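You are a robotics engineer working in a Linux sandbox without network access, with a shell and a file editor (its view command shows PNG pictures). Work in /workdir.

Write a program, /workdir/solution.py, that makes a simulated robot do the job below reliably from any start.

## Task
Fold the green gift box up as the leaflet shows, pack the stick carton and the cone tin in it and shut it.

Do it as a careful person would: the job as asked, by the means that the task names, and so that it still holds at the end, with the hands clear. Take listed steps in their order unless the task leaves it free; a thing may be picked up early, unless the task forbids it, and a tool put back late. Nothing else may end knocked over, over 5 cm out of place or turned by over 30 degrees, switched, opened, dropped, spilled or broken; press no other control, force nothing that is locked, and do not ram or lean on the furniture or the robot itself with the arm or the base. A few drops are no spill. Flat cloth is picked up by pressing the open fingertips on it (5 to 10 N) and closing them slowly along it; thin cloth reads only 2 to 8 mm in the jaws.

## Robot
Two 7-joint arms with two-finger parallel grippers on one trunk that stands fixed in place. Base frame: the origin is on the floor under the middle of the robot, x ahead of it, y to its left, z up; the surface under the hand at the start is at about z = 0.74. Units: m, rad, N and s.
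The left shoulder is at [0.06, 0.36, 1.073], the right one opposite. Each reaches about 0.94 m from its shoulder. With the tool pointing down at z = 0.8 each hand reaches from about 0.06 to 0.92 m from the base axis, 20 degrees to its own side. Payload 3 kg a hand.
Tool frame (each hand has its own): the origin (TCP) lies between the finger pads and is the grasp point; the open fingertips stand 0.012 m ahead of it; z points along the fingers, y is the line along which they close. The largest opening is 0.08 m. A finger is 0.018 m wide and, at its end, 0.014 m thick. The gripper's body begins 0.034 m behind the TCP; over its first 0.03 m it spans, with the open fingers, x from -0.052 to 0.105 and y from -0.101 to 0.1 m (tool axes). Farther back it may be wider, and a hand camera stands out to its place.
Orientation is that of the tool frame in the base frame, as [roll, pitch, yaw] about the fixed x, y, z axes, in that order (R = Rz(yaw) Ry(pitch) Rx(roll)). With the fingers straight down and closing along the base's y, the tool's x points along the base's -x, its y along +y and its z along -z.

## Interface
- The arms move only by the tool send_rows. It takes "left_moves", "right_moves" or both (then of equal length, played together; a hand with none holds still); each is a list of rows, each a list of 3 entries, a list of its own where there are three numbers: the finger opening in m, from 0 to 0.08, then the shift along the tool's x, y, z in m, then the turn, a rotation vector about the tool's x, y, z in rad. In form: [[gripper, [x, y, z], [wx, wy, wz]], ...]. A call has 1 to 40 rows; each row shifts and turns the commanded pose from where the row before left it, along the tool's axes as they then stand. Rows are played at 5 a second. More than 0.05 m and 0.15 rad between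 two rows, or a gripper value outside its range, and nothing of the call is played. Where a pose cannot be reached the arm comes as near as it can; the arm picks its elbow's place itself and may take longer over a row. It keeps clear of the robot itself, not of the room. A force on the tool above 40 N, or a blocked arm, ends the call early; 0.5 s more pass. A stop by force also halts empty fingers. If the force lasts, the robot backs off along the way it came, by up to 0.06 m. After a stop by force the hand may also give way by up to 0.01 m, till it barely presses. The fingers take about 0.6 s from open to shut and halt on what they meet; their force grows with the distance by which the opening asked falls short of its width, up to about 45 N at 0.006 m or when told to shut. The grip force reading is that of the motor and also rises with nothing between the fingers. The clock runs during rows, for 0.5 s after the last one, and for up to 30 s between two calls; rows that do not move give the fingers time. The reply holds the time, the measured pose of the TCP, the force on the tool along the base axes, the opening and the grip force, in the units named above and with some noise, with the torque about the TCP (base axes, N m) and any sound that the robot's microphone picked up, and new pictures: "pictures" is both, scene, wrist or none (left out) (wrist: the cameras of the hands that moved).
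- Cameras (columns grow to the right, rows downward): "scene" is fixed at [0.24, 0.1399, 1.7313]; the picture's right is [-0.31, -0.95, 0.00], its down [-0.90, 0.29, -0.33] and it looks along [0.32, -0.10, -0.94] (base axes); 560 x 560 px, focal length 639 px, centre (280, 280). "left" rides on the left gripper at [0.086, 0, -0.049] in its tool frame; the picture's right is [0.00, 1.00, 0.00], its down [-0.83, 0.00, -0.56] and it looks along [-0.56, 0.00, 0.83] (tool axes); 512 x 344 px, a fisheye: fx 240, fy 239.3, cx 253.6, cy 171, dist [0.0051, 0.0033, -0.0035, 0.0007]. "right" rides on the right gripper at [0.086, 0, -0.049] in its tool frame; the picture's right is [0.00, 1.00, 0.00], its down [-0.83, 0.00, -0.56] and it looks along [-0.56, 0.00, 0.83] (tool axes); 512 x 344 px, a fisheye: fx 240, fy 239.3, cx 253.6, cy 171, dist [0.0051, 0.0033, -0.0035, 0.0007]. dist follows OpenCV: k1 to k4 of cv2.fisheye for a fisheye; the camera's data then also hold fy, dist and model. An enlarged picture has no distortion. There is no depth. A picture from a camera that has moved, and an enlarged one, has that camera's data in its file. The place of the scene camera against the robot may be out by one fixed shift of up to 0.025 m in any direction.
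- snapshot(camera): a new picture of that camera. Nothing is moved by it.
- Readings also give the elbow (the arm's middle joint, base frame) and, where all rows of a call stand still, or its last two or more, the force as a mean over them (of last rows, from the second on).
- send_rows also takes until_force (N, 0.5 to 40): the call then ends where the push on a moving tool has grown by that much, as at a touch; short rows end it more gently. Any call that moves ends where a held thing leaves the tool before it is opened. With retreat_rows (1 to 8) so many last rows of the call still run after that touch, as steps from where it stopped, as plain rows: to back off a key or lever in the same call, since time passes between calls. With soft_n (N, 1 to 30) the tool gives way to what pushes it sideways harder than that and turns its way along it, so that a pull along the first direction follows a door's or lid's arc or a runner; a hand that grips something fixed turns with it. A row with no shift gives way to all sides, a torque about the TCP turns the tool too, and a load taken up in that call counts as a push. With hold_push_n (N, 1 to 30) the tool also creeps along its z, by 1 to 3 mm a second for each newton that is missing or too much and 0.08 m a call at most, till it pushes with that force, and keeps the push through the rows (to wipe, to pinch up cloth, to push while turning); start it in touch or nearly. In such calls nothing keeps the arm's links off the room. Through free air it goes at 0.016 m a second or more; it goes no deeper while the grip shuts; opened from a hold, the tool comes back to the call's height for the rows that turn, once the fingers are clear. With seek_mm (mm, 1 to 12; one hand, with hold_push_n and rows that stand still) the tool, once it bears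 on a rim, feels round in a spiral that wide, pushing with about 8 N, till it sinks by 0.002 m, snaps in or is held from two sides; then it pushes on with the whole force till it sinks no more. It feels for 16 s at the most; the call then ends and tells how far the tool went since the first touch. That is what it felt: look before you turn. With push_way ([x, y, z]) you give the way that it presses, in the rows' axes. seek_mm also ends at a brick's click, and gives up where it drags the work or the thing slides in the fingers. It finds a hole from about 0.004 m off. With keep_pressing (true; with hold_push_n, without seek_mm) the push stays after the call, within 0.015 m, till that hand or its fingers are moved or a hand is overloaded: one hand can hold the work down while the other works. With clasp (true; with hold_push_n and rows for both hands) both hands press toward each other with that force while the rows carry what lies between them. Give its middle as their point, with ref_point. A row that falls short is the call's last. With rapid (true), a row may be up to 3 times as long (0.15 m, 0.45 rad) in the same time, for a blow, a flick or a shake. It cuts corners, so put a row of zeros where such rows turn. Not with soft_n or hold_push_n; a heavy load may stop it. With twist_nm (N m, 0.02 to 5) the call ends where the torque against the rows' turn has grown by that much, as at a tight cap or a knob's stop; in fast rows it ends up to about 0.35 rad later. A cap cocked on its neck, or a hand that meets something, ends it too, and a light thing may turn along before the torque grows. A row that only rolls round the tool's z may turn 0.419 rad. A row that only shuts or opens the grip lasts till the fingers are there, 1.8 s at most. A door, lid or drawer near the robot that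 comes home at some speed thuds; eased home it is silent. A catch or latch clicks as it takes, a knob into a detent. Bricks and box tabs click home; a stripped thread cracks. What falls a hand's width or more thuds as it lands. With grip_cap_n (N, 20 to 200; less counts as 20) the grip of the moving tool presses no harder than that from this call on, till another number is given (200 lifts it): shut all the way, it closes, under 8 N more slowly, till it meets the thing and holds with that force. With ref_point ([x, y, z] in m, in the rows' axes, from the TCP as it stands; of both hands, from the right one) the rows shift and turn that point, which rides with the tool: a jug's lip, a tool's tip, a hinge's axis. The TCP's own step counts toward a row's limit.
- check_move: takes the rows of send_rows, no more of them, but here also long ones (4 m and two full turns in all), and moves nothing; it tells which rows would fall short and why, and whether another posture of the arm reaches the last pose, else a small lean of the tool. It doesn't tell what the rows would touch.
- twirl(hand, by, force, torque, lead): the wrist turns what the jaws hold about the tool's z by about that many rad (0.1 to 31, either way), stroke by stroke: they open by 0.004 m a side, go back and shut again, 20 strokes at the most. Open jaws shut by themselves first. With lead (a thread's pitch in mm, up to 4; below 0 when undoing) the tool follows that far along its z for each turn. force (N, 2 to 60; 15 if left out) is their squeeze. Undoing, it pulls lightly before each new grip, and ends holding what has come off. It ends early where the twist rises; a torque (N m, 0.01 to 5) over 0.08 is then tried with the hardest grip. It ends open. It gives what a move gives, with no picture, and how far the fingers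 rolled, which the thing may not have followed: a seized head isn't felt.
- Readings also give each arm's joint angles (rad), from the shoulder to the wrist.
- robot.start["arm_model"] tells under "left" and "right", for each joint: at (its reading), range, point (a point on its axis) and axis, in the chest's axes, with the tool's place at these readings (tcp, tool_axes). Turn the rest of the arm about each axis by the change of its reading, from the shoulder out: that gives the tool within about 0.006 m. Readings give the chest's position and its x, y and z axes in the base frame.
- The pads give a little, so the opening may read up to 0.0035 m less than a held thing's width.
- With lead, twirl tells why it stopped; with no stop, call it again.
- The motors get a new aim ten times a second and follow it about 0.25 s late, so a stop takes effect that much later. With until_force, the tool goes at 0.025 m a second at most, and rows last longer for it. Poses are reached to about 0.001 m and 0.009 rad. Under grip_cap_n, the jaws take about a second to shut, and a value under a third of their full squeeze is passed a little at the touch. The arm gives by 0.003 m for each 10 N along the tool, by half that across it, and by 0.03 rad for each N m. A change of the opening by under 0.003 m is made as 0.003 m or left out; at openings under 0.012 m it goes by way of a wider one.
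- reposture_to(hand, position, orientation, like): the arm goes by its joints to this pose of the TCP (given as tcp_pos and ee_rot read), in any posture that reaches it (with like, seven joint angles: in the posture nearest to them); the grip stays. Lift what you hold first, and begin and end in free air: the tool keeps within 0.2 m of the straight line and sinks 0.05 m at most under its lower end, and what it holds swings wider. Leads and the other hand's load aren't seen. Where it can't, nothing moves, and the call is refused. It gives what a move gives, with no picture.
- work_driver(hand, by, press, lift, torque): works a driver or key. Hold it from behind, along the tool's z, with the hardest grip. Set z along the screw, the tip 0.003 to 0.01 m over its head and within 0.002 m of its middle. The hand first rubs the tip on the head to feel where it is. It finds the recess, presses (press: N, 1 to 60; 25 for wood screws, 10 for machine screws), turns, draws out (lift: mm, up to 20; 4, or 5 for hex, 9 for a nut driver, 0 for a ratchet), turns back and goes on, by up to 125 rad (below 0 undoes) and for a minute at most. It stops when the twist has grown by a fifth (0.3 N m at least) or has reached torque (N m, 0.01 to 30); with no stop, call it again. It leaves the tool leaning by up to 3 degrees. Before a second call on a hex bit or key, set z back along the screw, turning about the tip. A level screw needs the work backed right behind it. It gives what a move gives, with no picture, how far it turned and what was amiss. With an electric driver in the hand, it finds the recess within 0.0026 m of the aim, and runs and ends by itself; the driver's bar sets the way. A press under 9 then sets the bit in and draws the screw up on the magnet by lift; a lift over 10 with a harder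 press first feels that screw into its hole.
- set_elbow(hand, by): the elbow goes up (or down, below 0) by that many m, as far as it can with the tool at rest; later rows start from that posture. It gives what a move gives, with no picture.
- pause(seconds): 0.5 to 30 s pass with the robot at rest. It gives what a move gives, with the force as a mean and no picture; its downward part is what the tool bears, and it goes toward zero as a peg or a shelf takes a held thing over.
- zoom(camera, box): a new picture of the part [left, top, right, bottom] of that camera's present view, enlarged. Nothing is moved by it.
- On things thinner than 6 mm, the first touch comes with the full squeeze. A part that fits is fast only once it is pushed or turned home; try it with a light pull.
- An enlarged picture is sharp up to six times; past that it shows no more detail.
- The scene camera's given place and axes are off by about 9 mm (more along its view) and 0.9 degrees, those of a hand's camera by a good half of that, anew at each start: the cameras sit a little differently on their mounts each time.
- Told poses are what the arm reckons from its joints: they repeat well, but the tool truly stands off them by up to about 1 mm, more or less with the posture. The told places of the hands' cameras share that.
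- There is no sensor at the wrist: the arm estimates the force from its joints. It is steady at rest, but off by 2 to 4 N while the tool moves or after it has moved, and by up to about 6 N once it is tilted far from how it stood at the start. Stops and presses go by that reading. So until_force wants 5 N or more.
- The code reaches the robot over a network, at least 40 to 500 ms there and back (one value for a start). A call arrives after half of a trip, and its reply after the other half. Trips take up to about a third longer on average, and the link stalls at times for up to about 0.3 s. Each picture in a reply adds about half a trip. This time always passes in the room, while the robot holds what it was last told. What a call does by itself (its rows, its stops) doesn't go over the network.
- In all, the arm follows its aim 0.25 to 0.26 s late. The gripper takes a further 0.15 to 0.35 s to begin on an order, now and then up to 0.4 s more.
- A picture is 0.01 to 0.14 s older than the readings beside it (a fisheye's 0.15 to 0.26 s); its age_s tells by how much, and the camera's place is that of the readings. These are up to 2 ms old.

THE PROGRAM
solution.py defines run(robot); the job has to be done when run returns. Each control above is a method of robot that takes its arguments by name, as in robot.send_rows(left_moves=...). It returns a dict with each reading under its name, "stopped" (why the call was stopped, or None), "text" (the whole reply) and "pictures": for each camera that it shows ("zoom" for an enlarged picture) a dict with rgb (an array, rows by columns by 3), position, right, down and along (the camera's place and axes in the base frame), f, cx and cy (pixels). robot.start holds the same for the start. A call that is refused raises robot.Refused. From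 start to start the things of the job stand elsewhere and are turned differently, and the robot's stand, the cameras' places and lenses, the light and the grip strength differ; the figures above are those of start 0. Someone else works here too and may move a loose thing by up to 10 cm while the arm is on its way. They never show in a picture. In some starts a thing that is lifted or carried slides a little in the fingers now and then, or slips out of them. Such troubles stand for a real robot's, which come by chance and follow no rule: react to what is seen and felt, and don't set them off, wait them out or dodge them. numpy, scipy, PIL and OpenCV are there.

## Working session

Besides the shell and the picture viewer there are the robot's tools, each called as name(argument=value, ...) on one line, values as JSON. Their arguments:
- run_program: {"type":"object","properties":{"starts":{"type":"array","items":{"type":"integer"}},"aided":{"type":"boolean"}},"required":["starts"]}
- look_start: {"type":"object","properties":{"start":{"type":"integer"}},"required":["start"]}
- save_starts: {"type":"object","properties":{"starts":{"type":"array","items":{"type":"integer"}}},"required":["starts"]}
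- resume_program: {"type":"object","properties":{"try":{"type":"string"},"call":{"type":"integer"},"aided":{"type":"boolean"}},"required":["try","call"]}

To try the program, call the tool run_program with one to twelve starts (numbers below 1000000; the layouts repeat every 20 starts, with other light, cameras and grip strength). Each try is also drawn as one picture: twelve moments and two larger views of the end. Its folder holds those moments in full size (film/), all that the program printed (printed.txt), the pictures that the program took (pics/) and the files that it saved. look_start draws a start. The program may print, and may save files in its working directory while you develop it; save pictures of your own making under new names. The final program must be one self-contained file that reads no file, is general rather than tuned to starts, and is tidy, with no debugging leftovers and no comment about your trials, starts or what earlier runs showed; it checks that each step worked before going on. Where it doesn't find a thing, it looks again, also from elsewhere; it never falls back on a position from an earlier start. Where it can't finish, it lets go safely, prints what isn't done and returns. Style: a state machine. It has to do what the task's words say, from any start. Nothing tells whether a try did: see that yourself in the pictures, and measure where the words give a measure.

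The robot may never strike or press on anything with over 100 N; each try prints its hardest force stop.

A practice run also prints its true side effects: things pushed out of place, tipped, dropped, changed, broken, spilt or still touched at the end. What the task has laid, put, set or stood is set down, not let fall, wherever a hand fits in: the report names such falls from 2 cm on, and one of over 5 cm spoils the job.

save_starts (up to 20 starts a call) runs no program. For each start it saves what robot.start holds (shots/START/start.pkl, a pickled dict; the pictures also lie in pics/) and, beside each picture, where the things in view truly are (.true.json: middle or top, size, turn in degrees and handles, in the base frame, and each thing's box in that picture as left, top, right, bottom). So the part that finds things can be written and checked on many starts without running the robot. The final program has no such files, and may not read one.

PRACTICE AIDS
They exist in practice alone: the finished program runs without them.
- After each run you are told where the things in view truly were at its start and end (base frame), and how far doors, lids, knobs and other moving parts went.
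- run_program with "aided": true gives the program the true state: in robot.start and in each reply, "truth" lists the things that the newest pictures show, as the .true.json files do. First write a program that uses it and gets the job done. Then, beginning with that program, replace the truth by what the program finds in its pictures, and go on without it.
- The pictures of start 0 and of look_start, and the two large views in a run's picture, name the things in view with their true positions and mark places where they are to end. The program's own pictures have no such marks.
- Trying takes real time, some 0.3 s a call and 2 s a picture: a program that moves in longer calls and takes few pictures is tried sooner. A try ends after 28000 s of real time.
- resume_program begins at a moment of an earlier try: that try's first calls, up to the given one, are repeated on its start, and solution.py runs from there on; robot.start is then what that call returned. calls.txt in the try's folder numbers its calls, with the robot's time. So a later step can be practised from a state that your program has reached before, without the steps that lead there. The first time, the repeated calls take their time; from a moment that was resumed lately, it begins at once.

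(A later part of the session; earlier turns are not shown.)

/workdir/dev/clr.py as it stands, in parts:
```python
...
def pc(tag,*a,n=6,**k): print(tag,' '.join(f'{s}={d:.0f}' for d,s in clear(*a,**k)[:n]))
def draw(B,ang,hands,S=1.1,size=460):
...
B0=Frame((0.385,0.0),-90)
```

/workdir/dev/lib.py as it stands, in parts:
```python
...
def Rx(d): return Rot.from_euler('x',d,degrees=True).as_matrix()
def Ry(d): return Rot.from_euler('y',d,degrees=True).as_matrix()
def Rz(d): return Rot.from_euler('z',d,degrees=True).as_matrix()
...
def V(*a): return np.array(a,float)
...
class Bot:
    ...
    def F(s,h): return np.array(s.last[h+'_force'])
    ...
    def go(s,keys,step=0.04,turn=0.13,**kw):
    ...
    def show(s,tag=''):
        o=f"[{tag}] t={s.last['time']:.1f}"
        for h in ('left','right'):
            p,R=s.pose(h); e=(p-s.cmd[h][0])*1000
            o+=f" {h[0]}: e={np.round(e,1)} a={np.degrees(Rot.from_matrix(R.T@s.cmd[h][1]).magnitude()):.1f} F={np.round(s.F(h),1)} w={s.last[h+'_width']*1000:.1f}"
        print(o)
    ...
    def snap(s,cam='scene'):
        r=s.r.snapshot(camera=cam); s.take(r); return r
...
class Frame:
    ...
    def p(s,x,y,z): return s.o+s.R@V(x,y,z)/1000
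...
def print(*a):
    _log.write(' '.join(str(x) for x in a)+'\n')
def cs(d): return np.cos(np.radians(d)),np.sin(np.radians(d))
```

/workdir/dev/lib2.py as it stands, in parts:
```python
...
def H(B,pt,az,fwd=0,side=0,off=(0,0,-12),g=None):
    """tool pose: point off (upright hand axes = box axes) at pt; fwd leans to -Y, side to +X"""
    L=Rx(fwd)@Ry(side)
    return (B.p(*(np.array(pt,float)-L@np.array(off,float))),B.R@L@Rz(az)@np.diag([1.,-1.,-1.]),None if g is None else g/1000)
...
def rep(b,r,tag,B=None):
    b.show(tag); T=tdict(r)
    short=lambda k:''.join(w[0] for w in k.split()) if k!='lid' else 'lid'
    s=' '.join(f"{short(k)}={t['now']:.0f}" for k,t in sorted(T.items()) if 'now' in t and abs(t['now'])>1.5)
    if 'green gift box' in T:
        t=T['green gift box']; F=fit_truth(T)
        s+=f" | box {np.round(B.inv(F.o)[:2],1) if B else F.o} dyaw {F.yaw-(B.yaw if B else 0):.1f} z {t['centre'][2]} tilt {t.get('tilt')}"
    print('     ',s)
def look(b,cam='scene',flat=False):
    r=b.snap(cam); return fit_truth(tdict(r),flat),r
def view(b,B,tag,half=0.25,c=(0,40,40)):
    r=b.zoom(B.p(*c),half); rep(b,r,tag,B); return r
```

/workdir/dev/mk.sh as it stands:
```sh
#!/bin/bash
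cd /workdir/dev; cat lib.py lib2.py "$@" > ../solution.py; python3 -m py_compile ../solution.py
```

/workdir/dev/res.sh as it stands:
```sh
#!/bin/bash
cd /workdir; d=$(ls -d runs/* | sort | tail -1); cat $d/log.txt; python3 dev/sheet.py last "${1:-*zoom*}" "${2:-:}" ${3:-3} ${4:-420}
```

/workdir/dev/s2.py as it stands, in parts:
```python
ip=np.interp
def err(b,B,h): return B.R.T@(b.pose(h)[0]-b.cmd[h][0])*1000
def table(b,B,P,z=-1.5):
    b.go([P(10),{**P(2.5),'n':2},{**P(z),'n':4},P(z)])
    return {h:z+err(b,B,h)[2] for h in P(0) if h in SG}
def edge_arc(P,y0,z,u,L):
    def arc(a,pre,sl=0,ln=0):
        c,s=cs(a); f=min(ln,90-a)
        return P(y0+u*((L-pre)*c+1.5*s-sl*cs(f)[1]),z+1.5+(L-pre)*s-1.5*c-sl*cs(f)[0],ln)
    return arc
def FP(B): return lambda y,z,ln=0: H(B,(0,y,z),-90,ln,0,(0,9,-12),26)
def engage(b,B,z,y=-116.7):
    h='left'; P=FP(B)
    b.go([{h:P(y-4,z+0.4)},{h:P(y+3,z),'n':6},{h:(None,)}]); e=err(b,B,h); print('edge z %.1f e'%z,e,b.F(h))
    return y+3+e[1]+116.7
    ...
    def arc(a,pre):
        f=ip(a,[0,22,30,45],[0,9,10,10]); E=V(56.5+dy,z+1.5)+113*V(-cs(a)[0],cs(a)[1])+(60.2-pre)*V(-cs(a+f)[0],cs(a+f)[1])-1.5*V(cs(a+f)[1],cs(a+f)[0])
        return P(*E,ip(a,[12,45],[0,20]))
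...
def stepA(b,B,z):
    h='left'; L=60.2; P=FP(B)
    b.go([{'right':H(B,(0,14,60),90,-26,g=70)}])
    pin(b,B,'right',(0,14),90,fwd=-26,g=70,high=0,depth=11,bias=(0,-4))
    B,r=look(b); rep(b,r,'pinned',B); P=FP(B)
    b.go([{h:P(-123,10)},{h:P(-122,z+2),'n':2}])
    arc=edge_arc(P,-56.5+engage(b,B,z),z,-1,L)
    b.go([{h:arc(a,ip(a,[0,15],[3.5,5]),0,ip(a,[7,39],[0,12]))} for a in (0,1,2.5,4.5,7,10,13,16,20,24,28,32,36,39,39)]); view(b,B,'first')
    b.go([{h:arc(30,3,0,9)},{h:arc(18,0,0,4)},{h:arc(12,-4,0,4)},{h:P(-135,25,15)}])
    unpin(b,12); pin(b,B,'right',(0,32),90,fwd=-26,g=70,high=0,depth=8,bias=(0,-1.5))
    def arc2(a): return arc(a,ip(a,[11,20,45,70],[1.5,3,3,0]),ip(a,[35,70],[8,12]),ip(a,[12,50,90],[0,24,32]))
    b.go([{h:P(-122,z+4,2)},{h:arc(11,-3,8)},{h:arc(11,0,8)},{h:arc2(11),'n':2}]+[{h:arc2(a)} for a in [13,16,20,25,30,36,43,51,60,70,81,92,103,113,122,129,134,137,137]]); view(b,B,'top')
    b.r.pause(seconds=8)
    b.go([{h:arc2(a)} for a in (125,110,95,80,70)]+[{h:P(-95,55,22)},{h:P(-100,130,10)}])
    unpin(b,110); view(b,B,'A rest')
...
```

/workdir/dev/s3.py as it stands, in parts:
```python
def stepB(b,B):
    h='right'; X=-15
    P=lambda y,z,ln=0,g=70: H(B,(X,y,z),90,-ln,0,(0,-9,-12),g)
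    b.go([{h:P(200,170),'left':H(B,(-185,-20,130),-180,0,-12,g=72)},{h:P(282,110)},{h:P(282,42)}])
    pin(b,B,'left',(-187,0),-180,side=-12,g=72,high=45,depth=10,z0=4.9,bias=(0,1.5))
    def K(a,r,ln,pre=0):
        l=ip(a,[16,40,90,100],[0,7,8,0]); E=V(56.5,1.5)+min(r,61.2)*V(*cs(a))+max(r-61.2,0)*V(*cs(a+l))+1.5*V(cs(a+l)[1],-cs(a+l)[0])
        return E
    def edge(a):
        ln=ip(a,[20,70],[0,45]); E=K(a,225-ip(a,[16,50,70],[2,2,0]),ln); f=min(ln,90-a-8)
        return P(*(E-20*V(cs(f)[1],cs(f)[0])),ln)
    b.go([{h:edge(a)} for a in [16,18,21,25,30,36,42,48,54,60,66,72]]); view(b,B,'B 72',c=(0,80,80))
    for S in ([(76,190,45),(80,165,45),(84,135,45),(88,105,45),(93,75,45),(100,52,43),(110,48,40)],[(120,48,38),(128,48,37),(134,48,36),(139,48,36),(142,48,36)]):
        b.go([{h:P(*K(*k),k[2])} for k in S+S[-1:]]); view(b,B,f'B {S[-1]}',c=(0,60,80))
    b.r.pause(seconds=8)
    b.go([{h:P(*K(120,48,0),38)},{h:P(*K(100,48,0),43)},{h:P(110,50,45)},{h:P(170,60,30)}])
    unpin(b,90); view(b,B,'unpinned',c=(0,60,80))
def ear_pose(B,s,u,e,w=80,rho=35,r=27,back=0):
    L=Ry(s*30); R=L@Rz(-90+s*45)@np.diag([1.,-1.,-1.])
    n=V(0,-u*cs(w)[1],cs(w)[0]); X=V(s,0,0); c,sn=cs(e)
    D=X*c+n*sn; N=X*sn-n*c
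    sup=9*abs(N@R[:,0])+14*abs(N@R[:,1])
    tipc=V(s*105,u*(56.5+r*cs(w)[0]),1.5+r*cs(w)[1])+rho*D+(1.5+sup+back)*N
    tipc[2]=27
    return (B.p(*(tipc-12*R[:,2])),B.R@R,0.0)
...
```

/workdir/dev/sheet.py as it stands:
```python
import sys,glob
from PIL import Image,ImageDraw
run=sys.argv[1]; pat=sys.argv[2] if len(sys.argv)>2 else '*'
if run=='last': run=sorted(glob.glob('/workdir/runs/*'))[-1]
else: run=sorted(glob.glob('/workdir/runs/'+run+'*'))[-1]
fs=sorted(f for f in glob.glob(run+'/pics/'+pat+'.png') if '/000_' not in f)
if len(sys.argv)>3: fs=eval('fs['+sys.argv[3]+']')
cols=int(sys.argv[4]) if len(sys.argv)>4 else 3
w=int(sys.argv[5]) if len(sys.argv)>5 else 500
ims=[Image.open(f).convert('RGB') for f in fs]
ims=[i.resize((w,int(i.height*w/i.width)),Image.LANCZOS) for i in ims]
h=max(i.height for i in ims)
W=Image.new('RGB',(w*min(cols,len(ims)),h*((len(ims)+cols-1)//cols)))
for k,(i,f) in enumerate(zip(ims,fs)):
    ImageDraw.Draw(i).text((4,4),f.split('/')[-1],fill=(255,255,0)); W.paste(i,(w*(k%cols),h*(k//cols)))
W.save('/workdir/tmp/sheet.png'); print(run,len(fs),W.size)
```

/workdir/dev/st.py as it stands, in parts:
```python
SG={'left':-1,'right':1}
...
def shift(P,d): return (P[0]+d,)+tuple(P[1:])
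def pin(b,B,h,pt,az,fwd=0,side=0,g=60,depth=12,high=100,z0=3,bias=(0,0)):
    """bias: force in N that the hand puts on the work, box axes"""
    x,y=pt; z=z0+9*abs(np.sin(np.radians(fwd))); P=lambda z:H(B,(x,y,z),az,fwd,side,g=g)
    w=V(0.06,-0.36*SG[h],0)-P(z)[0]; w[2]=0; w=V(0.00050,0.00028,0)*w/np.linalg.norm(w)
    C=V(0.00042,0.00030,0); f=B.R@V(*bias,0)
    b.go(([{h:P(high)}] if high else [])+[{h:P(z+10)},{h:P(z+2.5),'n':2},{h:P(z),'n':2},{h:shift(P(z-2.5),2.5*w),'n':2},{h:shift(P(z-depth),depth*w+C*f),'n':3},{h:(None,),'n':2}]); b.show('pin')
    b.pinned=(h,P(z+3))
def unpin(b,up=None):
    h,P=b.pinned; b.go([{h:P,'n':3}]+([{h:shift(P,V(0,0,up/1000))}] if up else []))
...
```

```bash
cd /workdir/dev && python3 - <<'E'
s=open('s3.py').read()
s=s[:s.index('def ear_pose')]+'''EAR={1:(80,[[0,-6,30,29,40],[-35,-6,38,32,38],[-45,-8,43,27,35]]),-1:(0,[[-75,14,22,31,36],[-77,7,22,29,37],[-78,2,23,29,35]])}
def ear_pose(B,s,u,e,w=80):
    g,K=EAR[u]; az,fwd,side,zt,rho=[ip(e,[0,65,132],k) for k in np.array(K).T]
    R=Rx(fwd)@Ry(s*side)@Rz(-90+s*(az+90))@np.diag([1.,-1.,-1.])
    n=V(0,-u*cs(w)[1],cs(w)[0]); X=V(s,0,0); c,sn=cs(e)
    D=X*c+n*sn; N=X*sn-n*c
    sup=9*abs(N@R[:,0])+(7 if g else 14)*abs(N@R[:,1])
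    t=V(s*105,u*(56.5+zt*cs(w)[0]),0)+rho*D+(1.5+sup)*N; t[2]=zt
    return (B.p(*(t-12*R[:,2]+(s*(g/2+7)*R[:,1] if g else 0))),B.R@R,g/1000)
def out(P,d): return (P[0]-P[1][:,2]*d/1000,)+tuple(P[1:])
def ears(b,B,h,pre=[]):
    s=SG[h]
    for u in (1,-1):
        E=lambda e,**k: ear_pose(B,s,u,e,**k)
        b.go([{h:out(E(-25),110)},{h:out(E(-20),30)},{h:E(-18)},{h:E(-5)}])
        b.go([{h:E(e)} for e in (3,10,18,28,40,40)]); rep(b,b.snap(h),f'ear {u} 40',B)
        b.go([{h:E(e)} for e in (53,67,82,96,110,121,129,134,134,134)]); rep(b,b.snap(h),f'ear {u} 134',B)
        b.r.pause(seconds=2)
        b.go([{h:E(e)} for e in (115,95,75,55,40)]+[{h:out(E(40),100)}])
    view(b,B,'ears',half=0.17,c=(s*80,0,40))
'''
open('s3.py','w').write(s)
E
cat > e19.py <<'E'
def run(robot):
    b=Bot(robot); B,r=look(b); b.strict=True
    try:
        b.go([{'right':H(B,(210,190,130),45,-10,10,g=80),'left':H(B,(-120,0,150),-135,0,g=70)},{'right':H(B,(260,110,130),0,-6,25,g=80),'left':H(B,(-65,5,120),-90,0,g=70)}])
        pin(b,B,'left',(-65,10),-90,g=70,high=0,depth=8)
        ears(b,B,'right')
        unpin(b,100); B,r=look(b)
        b.go([{'left':H(B,(-200,0,130),-135,0,-10,g=80),'right':H(B,(140,-20,130),-90,0,10,g=70)},{'left':H(B,(-250,70,130),-180,-6,-25,g=80),'right':H(B,(62,5,110),-97,0,0,g=70)}])
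        pin(b,B,'right',(62,8),-97,g=70,high=0,depth=9)
        ears(b,B,'left')
        unpin(b,100); view(b,B,'end')
    except Abort: view(b,B,'abort')
E
./mk.sh st.py s2.py s3.py e19.py; cat ../runs/038_start3/calls.txt | sed -n 44,54p
```

```text
44 95.4 s zoom
45 97.6 s send_rows
46 98.0 s zoom
47 107.0 s pause
48 109.3 s send_rows
49 111.3 s send_rows
50 111.7 s zoom
51 112.2 s snapshot
52 117.2 s send_rows
53 120.8 s send_rows
54 122.9 s send_rows
```

resume_program(try="038_start3", call=50, aided=true)

```text
start 3: the program ran to its end; ended at 143 s after 16 calls; force stops 1, the hardest at 40 N; side effects: gift mailer is still touched; gift mailer right front ear is still touched; picture: runs/039_start3/film.png
truly, at the start (base frame, m): green gift box middle [0.414, 0.024, 0.741], turned -93.0 degrees; stick carton middle [0.451, 0.382, 0.749], turned -108.0 degrees; green gift box inside top [0.418, 0.023, 0.743], turned -93.0 degrees; cone tin middle [0.603, -0.231, 0.749], turned 101.0 degrees; green gift box right lid wing middle [0.581, -0.104, 0.741], turned to 0.0 degrees (shut 90.0, open 0.0); green gift box right back ear middle [0.493, -0.11, 0.741], turned to 0.0 degrees (shut 90.0, open 0.0); green gift box right outer wall middle [0.407, -0.115, 0.741], turned to 0.0 degrees (shut 90.0, open 0.0); green gift box right wall top middle [0.405, -0.149, 0.741], turned to 0.0 degrees (shut 90.0, open 0.0); green gift box lid middle [0.586, 0.015, 0.741], turned to -0.0 degrees (shut 90.0, open 0.0); green gift box back wall middle [0.501, 0.019, 0.741], turned to -0.0 degrees (shut 90.0, open 0.0); green gift box right inner wall middle [0.404, -0.182, 0.741], turned to 0.0 degrees (shut 90.0, open 0.0); green gift box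 tuck flap middle [0.668, 0.011, 0.741], turned to -0.0 degrees (shut 90.0, open 0.0); green gift box left lid wing middle [0.593, 0.134, 0.741], turned to 0.0 degrees (shut 90.0, open 0.0); green gift box left back ear middle [0.506, 0.149, 0.741], turned to 0.0 degrees (shut 90.0, open 0.0); leaflet middle [0.818, -0.014, 0.873], turned -94.0 degrees; green gift box left inner wall middle [0.424, 0.23, 0.741], turned to 0.0 degrees (shut 90.0, open 0.0)
truly, at the end (base frame, m): green gift box middle [0.402, 0.026, 0.741], turned -80.0 degrees; stick carton middle [0.451, 0.382, 0.749], turned -108.0 degrees; cone tin middle [0.603, -0.231, 0.749], turned 101.0 degrees; green gift box right front ear middle [0.368, -0.111, 0.771], turned to 10.1 degrees (shut 90.0, open 0.0); green gift box right outer wall middle [0.425, -0.111, 0.742], turned to 0.1 degrees (shut 90.0, open 0.0); green gift box back wall middle [0.467, 0.037, 0.77], turned to 70.6 degrees (shut 90.0, open 0.0); green gift box front wall middle [0.341, 0.015, 0.771], turned to 80.9 degrees (shut 90.0, open 0.0); green gift box right wall top middle [0.431, -0.144, 0.742], turned to 1.2 degrees (shut 90.0, open 0.0); green gift box left outer wall middle [0.378, 0.163, 0.742], turned to 0.5 degrees (shut 90.0, open 0.0); green gift box left back ear middle [0.445, 0.165, 0.769], turned to -1.0 degrees (shut 90.0, open 0.0); green gift box left front ear middle [0.319, 0.143, 0.77], turned to -0.6 degrees (shut 90.0, open 0.0); green gift box right inner wall middle [0.437, -0.177, 0.743], turned to 0.3 degrees (shut 90.0, open 0.0); green gift box right back ear middle [0.464, -0.077, 0.777], turned to 73.5 degrees (shut 90.0, open 0.0); green gift box left wall top middle [0.372, 0.196, 0.742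], turned to -0.7 degrees (shut 90.0, open 0.0); green gift box lid middle [0.495, 0.042, 0.851], turned to -0.1 degrees (shut 90.0, open 0.0); green gift box left lid wing middle [0.475, 0.16, 0.851], turned to 0.2 degrees (shut 90.0, open 0.0)
truly, parts that move: green gift box right lid wing turns from 90 (shut) to 0 (open) degrees: 0 at the start, 0 to 0.1 on the way, 0.1 at the end; green gift box right back ear turns from 90 (shut) to 0 (open) degrees: 0 at the start, -3.3 to 129.4 on the way, 73.5 at the end; green gift box right outer wall turns from 90 (shut) to 0 (open) degrees: 0 at the start, 0 to 0.3 on the way, 0.1 at the end; green gift box right wall top turns from 90 (shut) to 0 (open) degrees: 0 at the start, 0 to 1.2 on the way, 1.2 at the end; green gift box lid turns from 90 (shut) to 0 (open) degrees: -0 at the start, -0.7 to 9.7 on the way, -0.1 at the end; green gift box back wall turns from 90 (shut) to 0 (open) degrees: -0 at the start, -0 to 136.8 on the way, 70.6 at the end; green gift box right inner wall turns from 90 (shut) to 0 (open) degrees: 0 at the start, 0 to 0.3 on the way, 0.3 at the end; green gift box tuck flap turns from 90 (shut) to 0 (open) degrees: -0 at the start, -0 to 2.6 on the way, 0.2 at the end
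```

```bash
cd /workdir/dev && ./res.sh '*t' -8: 4 400
```

```text
[pin] t=119.9 l: e=[ 2.6 -2.   8.3] a=0.3 F=[ 7.5 -1.4 20.7] w=71.8 r: e=[ 0.2 -0.4 -0.7] a=0.2 F=[0.8 0.6 0.9] w=80.0
[ear 1 40] t=124.2 l: e=[ 2.1 -1.9  8.3] a=0.3 F=[ 7.1 -1.1 20.2] w=71.8 r: e=[-0.1 -0.8 -0.4] a=0.2 F=[1.6 1.2 0.7] w=80.0
      bw=84 fw=79 rbe=34 | box [ 0.1 -0.5] dyaw 0.1 z 0.741 tilt 0
[ear 1 134] t=127.6 l: e=[ 2.1 -1.9  8.3] a=0.2 F=[ 4.6  0.2 21. ] w=71.8 r: e=[ 0.  -0.9 -0.4] a=0.2 F=[ 0.9 -0.6  1.1] w=80.0
      bw=71 fw=79 rbe=129 | box [ 0.1 -0.5] dyaw 0.1 z 0.741 tilt 0
[ear -1 40] t=139.3 l: e=[ 1.8 -1.7  8.2] a=0.2 F=[ 4.8  0.1 21.1] w=71.8 r: e=[-0.6 -1.  -0.8] a=0.2 F=[ 0.3  0.6 -0.4] w=0.0
      bw=71 fw=95 rbe=74 rfe=21 | box [ 0.1 -0.5] dyaw 0.1 z 0.741 tilt 0
NOTE stopped in row 7 (left hand): the force on the tool passed its limit at 40 N (the readings are from after the stop); the commanded pose is now the measured one
[ABORT] t=142.1 l: e=[0. 0. 0.] a=0.0 F=[ 3.   1.5 -0.5] w=71.8 r: e=[0. 0. 0.] a=0.0 F=[1.3 1.2 0. ] w=0.0
[abort] t=142.1 l: e=[0. 0. 0.] a=0.0 F=[ 3.   1.5 -0.5] w=71.8 r: e=[0. 0. 0.] a=0.0 F=[1.3 1.2 0. ] w=0.0
      bw=71 fw=81 rbe=74 rfe=10 | box [-21.5  18.7] dyaw 10.5 z 0.741 tilt 0
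/workdir/runs/039_start3 3 (1200, 268)
```

View /workdir/tmp/sheet.png

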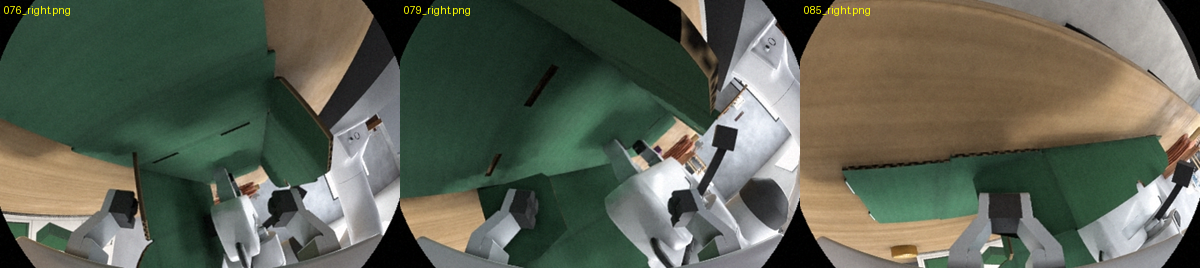

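```bash
cd /workdir/dev && python3 - <<'E'
s=open('s2.py').read()
a=s.index("    unpin(b,12); pin")
s=s[:a]+'''    unpin(b,12); stepA2(b,B,z,arc)
def stepA2(b,B,z,arc):
    h='left'; P=FP(B)
    pin(b,B,'right',(0,32),90,fwd=-26,g=70,high=0,depth=8,bias=(0,-1.5))
    def arc2(a): return arc(a,ip(a,[11,20,45,70],[1.5,3,3,0]),ip(a,[35,70],[8,12]),ip(a,[12,50,90],[0,24,32]))
    b.go([{h:P(-122,z+4,2)},{h:arc(11,-3,8)},{h:arc(11,0,8)},{h:arc2(11),'n':2}]+[{h:arc2(a)} for a in [13,16,20,25,30,36,43,51,60,70,81,92,103,113,122,129,134,137,140,143,143]]); rep(b,b.snap(h),'143',B)
    b.go([{h:arc2(a)} for a in (146,149,151,151)]); rep(b,b.snap(h),'151',B)
    b.r.pause(seconds=25); rep(b,b.snap(h),'held',B)
    b.go([{h:arc2(a)} for a in (140,125,110,95,80,70)]+[{h:P(-95,55,22)},{h:P(-100,130,10)}])
    unpin(b,110); view(b,B,'A rest')
'''
open('s2.py','w').write(s)
s=open('s3.py').read()
s=s.replace("(139,48,36),(142,48,36)]):","(139,48,36),(142,48,36),(145,48,36)],[(148,48,36),(151,48,36),(153,48,36)]):").replace("seconds=8","seconds=25")
s=s.replace("b.go([{h:P(*K(120,48,0),38)}","b.go([{h:P(*K(140,48,0),36)},{h:P(*K(120,48,0),38)}")
s=s.replace("; view(b,B,'B 72',c=(0,80,80))","").replace("view(b,B,f'B {S[-1]}',c=(0,60,80))","rep(b,b.snap(h),f'B {S[-1]}',B)")
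s=s[:s.index('def ears(')]+'''def ear(b,B,h,u,w=84):
    s=SG[h]; E=lambda e: ear_pose(B,s,u,e,w)
    b.go([{h:out(E(-25),110)},{h:out(E(-20),30)},{h:E(-18)},{h:E(-5)}])
    b.go([{h:E(e)} for e in (3,10,18,28,40,40)]); rep(b,b.snap(h),f'ear {u} 40',B)
    b.go([{h:E(e)} for e in (53,67,82,96,110,121,129,134,134,134)]); rep(b,b.snap(h),f'ear {u} 134',B)
    b.r.pause(seconds=2)
    b.go([{h:E(e)} for e in (115,95,75,55,40)]+[{h:out(E(40),100)}])
def ears_side(b,B,h):
    s=SG[h]; o='left' if s>0 else 'right'
    pin(b,B,o,(-s*65,10),-90 if s>0 else -97,g=70,high=0,depth=8)
    ear(b,B,h,1)
    unpin(b,5); rep(b,b.snap(h),'back ear',B)
    pin(b,B,o,(-s*65,-41) if s>0 else (0,-41),-90,g=70,high=0,depth=8)
    ear(b,B,h,-1)
    unpin(b,100); view(b,B,'ears')
'''
open('s3.py','w').write(s)
E
cat > e19.py <<'E'
def run(robot):
    b=Bot(robot); B,r=look(b); b.strict=True; b.g['right']=0.07
    try:
        z=0.1; stepA2(b,B,z,edge_arc(FP(B),-56.5-0.9,z,-1,60.2))
        B,r=look(b)
        stepB(b,B)
        B,r=look(b)
        b.go([{'right':H(B,(210,190,130),45,-10,10,g=80),'left':H(B,(-120,0,150),-135,0,g=70)},{'right':H(B,(260,110,130),0,-6,25,g=80),'left':H(B,(-65,5,120),-90,0,g=70)}])
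        ears_side(b,B,'right')
    except Abort: view(b,B,'abort')
E
./mk.sh st.py s2.py s3.py e19.py
```

```text
(no output)
```

resume_program(try="037_start3", call=29, aided=true)

```text
start 3: the program ran to its end; ended at 199 s after 48 calls; force stops 0; side effects: none; picture: runs/040_start3/film.png
truly, at the start (base frame, m): green gift box middle [0.414, 0.024, 0.741], turned -93.0 degrees; stick carton middle [0.451, 0.382, 0.749], turned -108.0 degrees; green gift box inside top [0.418, 0.023, 0.743], turned -93.0 degrees; cone tin middle [0.603, -0.231, 0.749], turned 101.0 degrees; green gift box right lid wing middle [0.581, -0.104, 0.741], turned to 0.0 degrees (shut 90.0, open 0.0); green gift box right back ear middle [0.493, -0.11, 0.741], turned to 0.0 degrees (shut 90.0, open 0.0); green gift box right outer wall middle [0.407, -0.115, 0.741], turned to 0.0 degrees (shut 90.0, open 0.0); green gift box right wall top middle [0.405, -0.149, 0.741], turned to 0.0 degrees (shut 90.0, open 0.0); green gift box lid middle [0.586, 0.015, 0.741], turned to -0.0 degrees (shut 90.0, open 0.0); green gift box back wall middle [0.501, 0.019, 0.741], turned to -0.0 degrees (shut 90.0, open 0.0); green gift box right inner wall middle [0.404, -0.182, 0.741], turned to 0.0 degrees (shut 90.0, open 0.0); green gift box tuck flap middle [0.668, 0.011, 0.741], turned to -0.0 degrees (shut 90.0, open 0.0); green gift box left lid wing middle [0.593, 0.134, 0.741], turned to 0.0 degrees (shut 90.0, open 0.0); green gift box left back ear middle [0.506, 0.149, 0.741], turned to 0.0 degrees (shut 90.0, open 0.0); leaflet middle [0.818, -0.014, 0.873], turned -94.0 degrees; green gift box left inner wall middle [0.424, 0.23, 0.741], turned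 to 0.0 degrees (shut 90.0, open 0.0)
truly, at the end (base frame, m): green gift box middle [0.382, 0.005, 0.741], turned -90.0 degrees; stick carton middle [0.451, 0.382, 0.749], turned -108.0 degrees; green gift box inside top [0.386, 0.005, 0.743], turned -90.0 degrees; cone tin middle [0.603, -0.231, 0.749], turned 101.0 degrees; green gift box front wall middle [0.321, 0.005, 0.772], turned to 83.0 degrees (shut 90.0, open 0.0); green gift box left front ear middle [0.316, 0.135, 0.77], turned to -13.1 degrees (shut 90.0, open 0.0); green gift box right front ear middle [0.345, -0.108, 0.773], turned to 69.1 degrees (shut 90.0, open 0.0); green gift box left lid wing middle [0.468, 0.125, 0.854], turned to 0.2 degrees (shut 90.0, open 0.0); green gift box lid middle [0.467, 0.005, 0.854], turned to 0.1 degrees (shut 90.0, open 0.0); green gift box left outer wall middle [0.382, 0.144, 0.742], turned to 0.1 degrees (shut 90.0, open 0.0); green gift box right wall top middle [0.381, -0.168, 0.742], turned to 0.0 degrees (shut 90.0, open 0.0); green gift box right inner wall middle [0.381, -0.201, 0.742], turned to 0.0 degrees (shut 90.0, open 0.0); green gift box back wall middle [0.446, 0.005, 0.771], turned to 75.4 degrees (shut 90.0, open 0.0); green gift box right outer wall middle [0.381, -0.134, 0.742], turned to 0.1 degrees (shut 90.0, open 0.0); green gift box left back ear middle [0.448, 0.135, 0.769], turned to -6.4 degrees (shut 90.0, open 0.0); green gift box right back ear middle [0.422, -0.107, 0.776], turned to 73.5 degrees (shut 90.0, open 0.0)
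truly, parts that move: green gift box right lid wing turns from 90 (shut) to 0 (open) degrees: 0 at the start, 0 to 0.1 on the way, 0.1 at the end; green gift box right back ear turns from 90 (shut) to 0 (open) degrees: 0 at the start, -18 to 129.3 on the way, 73.5 at the end; green gift box right outer wall turns from 90 (shut) to 0 (open) degrees: 0 at the start, 0 to 1.1 on the way, 0.1 at the end; green gift box right wall top turns from 90 (shut) to 0 (open) degrees: 0 at the start, 0 to 0 on the way, 0 at the end; green gift box lid turns from 90 (shut) to 0 (open) degrees: -0 at the start, -0.8 to 11.2 on the way, 0.1 at the end; green gift box back wall turns from 90 (shut) to 0 (open) degrees: -0 at the start, -0 to 144 on the way, 75.4 at the end; green gift box right inner wall turns from 90 (shut) to 0 (open) degrees: 0 at the start, 0 to 0 on the way, 0 at the end; green gift box tuck flap turns from 90 (shut) to 0 (open) degrees: -0 at the start, -0 to 1.7 on the way, 0.2 at the end
```

```bash
cd /workdir/dev && ./res.sh '*t' -8: 4 400
```

```text
[pin] t=59.5 l: e=[-0.2  0.   0. ] a=0.0 F=[2.4 1.4 0.1] w=26.1 r: e=[3.5 1.8 7.8] a=0.6 F=[ 0.1  1.5 16.7] w=69.8
[143] t=65.7 l: e=[-2.8 -0.3  2.2] a=0.3 F=[-8.5  0.6  3.6] w=26.1 r: e=[3.9 1.9 7.7] a=0.7 F=[ 1.5  1.6 15.8] w=69.8
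      bw=12 fw=140 lfe=-9 rfe=-9 | box [-0.2 -1.6] dyaw -0.3 z 0.741 tilt 0
[151] t=67.9 l: e=[-3.4 -0.5  3.7] a=0.3 F=[-9.5  1.9 11.7] w=26.1 r: e=[4.  1.9 7.7] a=0.7 F=[ 1.8  1.6 15.6] w=69.8
      bw=12 fw=146 lfe=-25 rfe=-25 | box [-0.2 -1.6] dyaw -0.3 z 0.741 tilt 0
[held] t=67.9 l: e=[-3.4 -0.5  3.7] a=0.3 F=[-9.5  1.9 11.7] w=26.1 r: e=[4.  1.9 7.7] a=0.7 F=[ 1.8  1.6 15.6] w=69.8
      bw=12 fw=147 lfe=-28 rfe=-28 | box [ 0.2 -1.4] dyaw -0.2 z 0.741 tilt 0
[A rest] t=99.7 l: e=[0.  0.3 0.3] a=0.1 F=[ 1.4 -0.1 -1.5] w=26.1 r: e=[ 0.5 -0.1  0.4] a=0.3 F=[-1.3 -0.5 -0.5] w=69.8
      bw=15 fw=88 lfe=-13 rfe=-13 | box [ 0.6 -0. ] dyaw -0.1 z 0.756 tilt 15
[pin] t=109.8 l: e=[ 3.4 -1.3  9.9] a=0.1 F=[10.4 -3.9 28.1] w=71.8 r: e=[-0.2  0.5  0.2] a=0.3 F=[-0.6  0.9  0. ] w=69.8
[B (110, 48, 40)] t=115.6 l: e=[ 2.2 -1.2  9.9] a=0.5 F=[ 6.3 -0.5 30.2] w=71.4 r: e=[ 1.  -0.4  0.9] a=0.4 F=[1.9 0.2 0.3] w=69.8
      bw=104 fw=88 lfe=-13 | box [-0.  -4.6] dyaw -0.2 z 0.742 tilt 0
[B (145, 48, 36)] t=118.4 l: e=[ 2.1 -1.2  9.9] a=0.5 F=[ 6.2 -0.1 30.5] w=71.4 r: e=[1.5 0.4 3.4] a=0.3 F=[ 0.4 -1.9  6.9] w=69.8
      bw=137 fw=88 lbe=-3 lfe=-13 rbe=-3 | box [-0.  -4.8] dyaw -0.2 z 0.741 tilt 0
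[B (153, 48, 36)] t=120.6 l: e=[ 2.  -1.2  9.9] a=0.5 F=[ 6.3 -0.1 30.5] w=71.4 r: e=[2.5 0.3 6.2] a=0.3 F=[ 2.5 -1.5 12.9] w=69.8
      bw=142 fw=88 lbe=-11 lfe=-13 rbe=-11 | box [-0.  -4.8] dyaw -0.2 z 0.741 tilt 0
[unpinned] t=151.5 l: e=[ 0.1  0.4 -0. ] a=0.3 F=[ 1.3 -0.4 -3.2] w=71.8 r: e=[ 0.4  0.4 -0.1] a=0.4 F=[-0.8 -0.6 -0.1] w=69.8
      bw=85 fw=88 lbe=-6 lfe=-13 rbe=-6 | box [-0.2 -4.9] dyaw -0.4 z 0.741 tilt 0
[pin] t=159.9 l: e=[ 2.9 -1.2  8.2] a=0.4 F=[ 5.   1.4 21. ] w=71.8 r: e=[0.6 0.3 0.5] a=0.2 F=[1.  1.7 0.6] w=80.0
[ear 1 40] t=164.5 l: e=[ 2.6 -1.3  8.2] a=0.4 F=[ 5.5  1.  21.2] w=71.8 r: e=[ 0.1 -0.2  0.3] a=0.2 F=[ 1.1 -0.1  0.1] w=80.0
      bw=84 fw=88 lbe=-6 lfe=-13 rbe=38 rfe=-13 | box [ 0.2 -0.5] dyaw -0.2 z 0.741 tilt 0
[ear 1 134] t=167.9 l: e=[ 2.5 -1.3  8.2] a=0.4 F=[ 5.   1.5 22.3] w=71.8 r: e=[-0.  -0.8  1. ] a=0.1 F=[ 1.4 -1.   0.7] w=80.0
      bw=75 fw=88 lfe=-13 rbe=129 rfe=-13 | box [ 0.2 -0.5] dyaw -0.2 z 0.741 tilt 0
[back ear] t=175.6 l: e=[ 0.4 -0.1  0.6] a=0.1 F=[ 0.1 -1.  -0.6] w=71.8 r: e=[-0.   0.2  0.3] a=0.2 F=[ 1.7  1.8 -0.6] w=80.0
      bw=75 fw=88 lbe=-6 lfe=-13 rbe=74 | box [ 0.  -0.6] dyaw -0.2 z 0.741 tilt 0
[pin] t=179.6 l: e=[ 2.9 -1.7  8.3] a=0.3 F=[ 4.5  2.5 24.4] w=71.4 r: e=[-0.2  0.2  0.4] a=0.1 F=[1.8 2.1 0.2] w=80.0
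[ear -1 40] t=186.6 l: e=[ 2.7 -1.7  8.3] a=0.3 F=[ 4.6  2.4 24. ] w=71.4 r: e=[-0.  -0.1  0.3] a=0.4 F=[-0.7  0.9  1.3] w=0.0
      bw=75 fw=86 lfe=-13 rbe=74 rfe=37 | box [ 0.  -0.9] dyaw 0.1 z 0.741 tilt 0
[ear -1 134] t=190.0 l: e=[2.6 0.3 9.5] a=2.3 F=[ 4.5 11.  25.7] w=70.2 r: e=[ 0.6 -7.1  1.5] a=2.0 F=[ -1.8 -20.8  -1. ] w=0.0
      bw=75 fw=86 lfe=-13 rbe=74 rfe=122 | box [-1.  -0.1] dyaw 0.4 z 0.743 tilt 1
[ears] t=198.1 l: e=[0.1 0.3 0.4] a=0.1 F=[ 0.9  3.1 -3.3] w=69.0 r: e=[0.5 0.2 0.2] a=0.1 F=[1.6 1.4 0.4] w=0.0
      bw=75 fw=83 lbe=-6 lfe=-13 rbe=74 rfe=69 | box [-1.  -0.7] dyaw 0.2 z 0.741 tilt 0
/workdir/runs/040_start3 8 (1600, 536)
```

```bash
cd /workdir/dev && cat > s4.py <<'E'
def hold_pose(B,h,z,g=None,x=60,w=88):
    s=SG[h]; return H(B,(s*x,-56.5-(z-1.5)*cs(w)[0],z),-90+s*90,90-w,s*20,g=g)
def hold(b,B,h,w=88,press=4):
    P=lambda z,g=None: hold_pose(B,h,z,g,w=w)
    b.go([{h:P(100,40)},{h:P(29)},{h:P(29,0),'n':1},{h:(None,),'n':4},{h:P(29-press),'n':3},{h:(None,)}]); b.show('hold')
    b.held=(h,P(29),P(110))
def unhold(b):
    h,P,Q=b.held; b.go([{h:P,'n':2},{h:(None,None,0.04)},{h:(None,),'n':3},{h:Q}])
GS=64
def SP(B,s,x,z,ln=0,y=-8,g=GS): return H(B,(s*x,y,z),-90,0,s*ln,(-s*(g/2+14),0,-12),g)
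def side_arc(B,s,x0,z):
    def arc(a,pre,sl,ln):
        c,sn=cs(a); f=min(ln,90-a); L=126.3-pre
        return SP(B,s,x0+L*c+1.5*sn-sl*cs(f)[1],z+1.5+L*sn-1.5*c-sl*cs(f)[0],ln)
    return arc
OVER=[(105,112,15),(96,108,15),(85,102,14),(74,93,12),(65,80,9),(59,66,5),(58,52,2),(58,38,0),(58,28,0),(58,22,0)]
def side(b,B,h):
    s=SG[h]; P=lambda x,z,ln=0: SP(B,s,x,z,ln)
    b.go([{h:P(245,90)},{h:P(241,25)}])
    z=table(b,B,lambda z:{h:P(240,z)})[h]-0.1
    b.go([{h:P(238.5,z+0.4)},{h:P(231.5,z),'n':6},{h:(None,)}]); e=err(b,B,h); print('edge z %.1f e'%z,e,b.F(h)); rep(b,b.snap(h),'edge',B)
    arc=side_arc(B,s,231.5+s*e[0]-126.3,z)
    for S in ([0,0.5,1.2,2.5,4,6,8,10.5,13],[16,19,22,26,30,34,38]):
        b.go([{h:arc(a,ip(a,[0,10,30],[3,3.5,3.5]),0,0)} for a in S+S[-1:]]); rep(b,b.snap(h),f'side {S[-1]}',B)
    b.go([{h:arc(a,ip(a,[38,70],[3.5,0]),ip(a,[38,70],[0,12]),ip(a,[38,70],[0,15]))} for a in (43,49,56,63,70,77,84,89,89)]); rep(b,b.snap(h),'side 89',B)
    for S in (OVER[:3],OVER[3:6],OVER[6:]):
        b.go([{h:P(*k),'step':0.01} for k in S+S[-1:]]); rep(b,b.snap(h),f'over {S[-1]}',B)
    b.go([{h:(None,None,0.035)},{h:(None,),'n':3}]); rep(b,b.snap(h),'35',B)
    b.go([{h:(None,None,0.0)},{h:(None,),'n':5}]); rep(b,b.snap(h),'shut',B)
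    b.go([{h:(None,None,0.05)},{h:(None,),'n':3},{h:shift(b.cmd[h],V(0,0,0.07))}]); rep(b,b.snap(h),'open',B)
E
cat > c4.py <<'E'
exec(open('/workdir/dev/clr.py').read())
for f in ('s3.py','s4.py'): exec(open('/workdir/dev/'+f).read())
B=B0; L=hold_pose(B,'left',27,3); A={'fw':88,'bw':86,'rbe':74,'rfe':70}
for e in (-25,0,40,90,134): pc(f'ear {e}',B,{**A,'rfe':max(e,-13)},{'left':L,'right':ear_pose(B,1,-1,e,87)},skip=[('fw','tip'),('rfe','tip')])
for e in (-25,0,40,90,134): pc(f'bear {e}',B,{**A,'rfe':0,'bw':90,'rbe':max(e,-13)},{'left':L,'right':ear_pose(B,1,1,e,87)},skip=[('fw','tip'),('rbe','tip')])
A.update(rbe=90,rfe=90,row=90)
for k,ph in zip(OVER,(5,15,30,50,70,88,110,130,138,143)):
    pc(str(k),B,{**A,'rwt':min(ph,90),'riw':max(ph-90,0)},{'left':L,'right':SP(B,1,*k)},skip=[('fw','tip'),('fw','mid')])
cv2.imwrite('/workdir/tmp/d.png',draw(B,{**A,'rwt':90,'riw':53},{'left':L,'right':SP(B,1,*k)}))
E
python3 c4.py; grep -n . ../runs/040_start3/calls.txt | sed -n 58,70p
```

```text
ear -25 l.body/fw=1 l.up-/fw=5 l.up+/fw=5 l.cam/lfe=5 r.mid-/rfe=7 l.mid-/fw=8
ear 0 l.body/fw=1 r.mid-/rfe=3 l.up-/fw=5 l.up+/fw=5 l.cam/lfe=5 l.mid-/fw=8
ear 40 l.body/fw=1 r.mid+/rfe=4 l.up-/fw=5 l.up+/fw=5 l.cam/lfe=5 l.mid-/fw=8
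ear 90 l.body/fw=1 r.mid+/rfe=2 l.up-/fw=5 l.up+/fw=5 l.cam/lfe=5 l.mid-/fw=8
ear 134 r.mid+/rfe=0 l.body/fw=1 l.up-/fw=5 l.up+/fw=5 l.cam/lfe=5 r.up+/rfe=6
bear -25 r.nub/rlw=-10 l.body/fw=1 l.up-/fw=5 l.up+/fw=5 l.cam/lfe=5 r.body/rlw=6
bear 0 l.body/fw=1 l.up-/fw=5 l.up+/fw=5 l.cam/lfe=5 r.nub/rlw=8 l.mid-/fw=8
bear 40 l.body/fw=1 r.tip+/rfe=3 l.up-/fw=5 l.up+/fw=5 l.cam/lfe=5 l.mid-/fw=8
bear 90 l.body/fw=1 l.up-/fw=5 l.up+/fw=5 l.cam/lfe=5 l.mid-/fw=8 l.mid+/fw=8
bear 134 r.nub/rlw=-0 l.body/fw=1 r.nub/lid=1 r.body/rlw=1 l.up-/fw=5 l.up+/fw=5
(105, 112, 15) r.tip+/riw=0 l.body/fw=1 r.mid+/riw=2 l.up-/fw=5 l.up+/fw=5 l.cam/lfe=5
(96, 108, 15) r.tip+/riw=-1 l.body/fw=1 r.mid+/riw=3 l.up-/fw=5 l.up+/fw=5 l.cam/lfe=5
(85, 102, 14) r.tip+/riw=-1 l.body/fw=1 l.up-/fw=5 l.up+/fw=5 l.cam/lfe=5 r.mid+/riw=7
(74, 93, 12) r.tip+/riw=0 l.body/fw=1 l.up-/fw=5 l.up+/fw=5 l.cam/lfe=5
(65, 80, 9) r.tip+/riw=-0 l.body/fw=1 l.up-/fw=5 l.up+/fw=5 l.cam/lfe=5
(59, 66, 5) r.tip+/riw=-1 l.body/fw=1 l.up-/fw=5 l.up+/fw=5 l.cam/lfe=5
(58, 52, 2) r.tip+/riw=-1 l.body/fw=1 l.up-/fw=5 l.up+/fw=5 l.cam/lfe=5
(58, 38, 0) r.tip+/riw=-0 l.body/fw=1 l.up-/fw=5 l.up+/fw=5 l.cam/lfe=5
(58, 28, 0) r.tip+/riw=-2 l.body/fw=1 l.up-/fw=5 l.up+/fw=5 l.cam/lfe=5 r.body/riw=10
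(58, 22, 0) r.tip+/riw=-2 l.body/fw=1 r.body/rwt=4 r.body/row=4 r.body/riw=4 l.up-/fw=5
58:58 159.9 s send_rows
59:59 162.3 s send_rows
60:60 164.5 s send_rows
61:61 164.9 s snapshot
62:62 167.9 s send_rows
63:63 168.3 s snapshot
64:64 171.3 s pause
65:65 174.0 s send_rows
66:66 175.6 s send_rows
67:67 176.0 s snapshot
68:68 179.6 s send_rows
69:69 184.5 s send_rows
70:70 186.6 s send_rows
```

```bash
cd /workdir/dev && cat > e20.py <<'E'
def run(robot):
    b=Bot(robot); B,r=look(b); b.strict=True; b.g['left']=0.07
    try:
        b.go([{'left':H(B,(-65,5,100),-90,g=70)},{'left':H(B,(-65,-50,110),-110,5,-10,g=40)}])
        hold(b,B,'left'); rep(b,b.snap('left'),'held',B)
        ear(b,B,'right',-1,87)
        side(b,B,'right')
        unhold(b); b.go([{'left':H(B,(-220,-80,150),-135,0,-10),'right':H(B,(260,-40,150),-90)}]); view(b,B,'end',half=0.17)
    except Abort: view(b,B,'abort')
E
./mk.sh st.py s2.py s3.py s4.py e20.py
```

```text
(no output)
```

resume_program(try="040_start3", call=66, aided=true)

```text
start 3: the program ran to its end; ended at 244 s after 37 calls; force stops 0; side effects: none; picture: runs/041_start3/film.png
truly, at the start (base frame, m): green gift box middle [0.414, 0.024, 0.741], turned -93.0 degrees; stick carton middle [0.451, 0.382, 0.749], turned -108.0 degrees; green gift box inside top [0.418, 0.023, 0.743], turned -93.0 degrees; cone tin middle [0.603, -0.231, 0.749], turned 101.0 degrees; green gift box right lid wing middle [0.581, -0.104, 0.741], turned to 0.0 degrees (shut 90.0, open 0.0); green gift box right back ear middle [0.493, -0.11, 0.741], turned to 0.0 degrees (shut 90.0, open 0.0); green gift box right outer wall middle [0.407, -0.115, 0.741], turned to 0.0 degrees (shut 90.0, open 0.0); green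 gift box right wall top middle [0.405, -0.149, 0.741], turned to 0.0 degrees (shut 90.0, open 0.0); green gift box lid middle [0.586, 0.015, 0.741], turned to -0.0 degrees (shut 90.0, open 0.0); green gift box back wall middle [0.501, 0.019, 0.741], turned to -0.0 degrees (shut 90.0, open 0.0); green gift box right inner wall middle [0.404, -0.182, 0.741], turned to 0.0 degrees (shut 90.0, open 0.0); green gift box tuck flap middle [0.668, 0.011, 0.741], turned to -0.0 degrees (shut 90.0, open 0.0); green gift box left lid wing middle [0.593, 0.134, 0.741], turned to 0.0 degrees (shut 90.0, open 0.0); green gift box left back ear middle [0.506, 0.149, 0.741], turned to 0.0 degrees (shut 90.0, open 0.0); leaflet middle [0.818, -0.014, 0.873], turned -94.0 degrees; green gift box left inner wall middle [0.424, 0.23, 0.741], turned to 0.0 degrees (shut 90.0, open 0.0)
truly, at the end (base frame, m): green gift box middle [0.383, 0.005, 0.741], turned -90.0 degrees; stick carton middle [0.451, 0.382, 0.749], turned -108.0 degrees; green gift box inside top [0.387, 0.005, 0.743], turned -90.0 degrees; cone tin middle [0.603, -0.231, 0.749], turned 101.0 degrees; green gift box left front ear middle [0.319, 0.134, 0.77], turned to -13.1 degrees (shut 90.0, open 0.0); green gift box right inner wall middle [0.382, -0.201, 0.751], turned to -1.5 degrees (shut 90.0, open 0.0); green gift box left inner wall middle [0.383, 0.211, 0.742], turned to 0.7 degrees (shut 90.0, open 0.0); green gift box right wall top middle [0.382, -0.168, 0.747], turned to 2.6 degrees (shut 90.0, open 0.0); green gift box left wall top middle [0.383, 0.178, 0.742], turned to -0.8 degrees (shut 90.0, open 0.0); green gift box right lid wing middle [0.468, -0.115, 0.854], turned to 0.1 degrees (shut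 90.0, open 0.0); green gift box left outer wall middle [0.383, 0.144, 0.742], turned to 0.1 degrees (shut 90.0, open 0.0); green gift box right front ear middle [0.349, -0.106, 0.772], turned to 77.1 degrees (shut 90.0, open 0.0); green gift box left lid wing middle [0.469, 0.124, 0.854], turned to 0.2 degrees (shut 90.0, open 0.0); green gift box right outer wall middle [0.383, -0.134, 0.744], turned to 5.0 degrees (shut 90.0, open 0.0); green gift box right back ear middle [0.423, -0.107, 0.776], turned to 73.5 degrees (shut 90.0, open 0.0); green gift box left back ear middle [0.449, 0.134, 0.769], turned to -6.4 degrees (shut 90.0, open 0.0)
truly, parts that move: green gift box right lid wing turns from 90 (shut) to 0 (open) degrees: 0 at the start, 0 to 0.1 on the way, 0.1 at the end; green gift box right back ear turns from 90 (shut) to 0 (open) degrees: 0 at the start, -18 to 129.3 on the way, 73.5 at the end; green gift box right outer wall turns from 90 (shut) to 0 (open) degrees: 0 at the start, 0 to 23.3 on the way, 5 at the end; green gift box right wall top turns from 90 (shut) to 0 (open) degrees: 0 at the start, 0 to 15 on the way, 2.6 at the end; green gift box lid turns from 90 (shut) to 0 (open) degrees: -0 at the start, -0.8 to 11.2 on the way, 0.1 at the end; green gift box back wall turns from 90 (shut) to 0 (open) degrees: -0 at the start, -0 to 144 on the way, 75.3 at the end; green gift box right inner wall turns from 90 (shut) to 0 (open) degrees: 0 at the start, -1.6 to 13.9 on the way, -1.5 at the end; green gift box tuck flap turns from 90 (shut) to 0 (open) degrees: -0 at the start, -0 to 1.7 on the way, 0.2 at the end
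```

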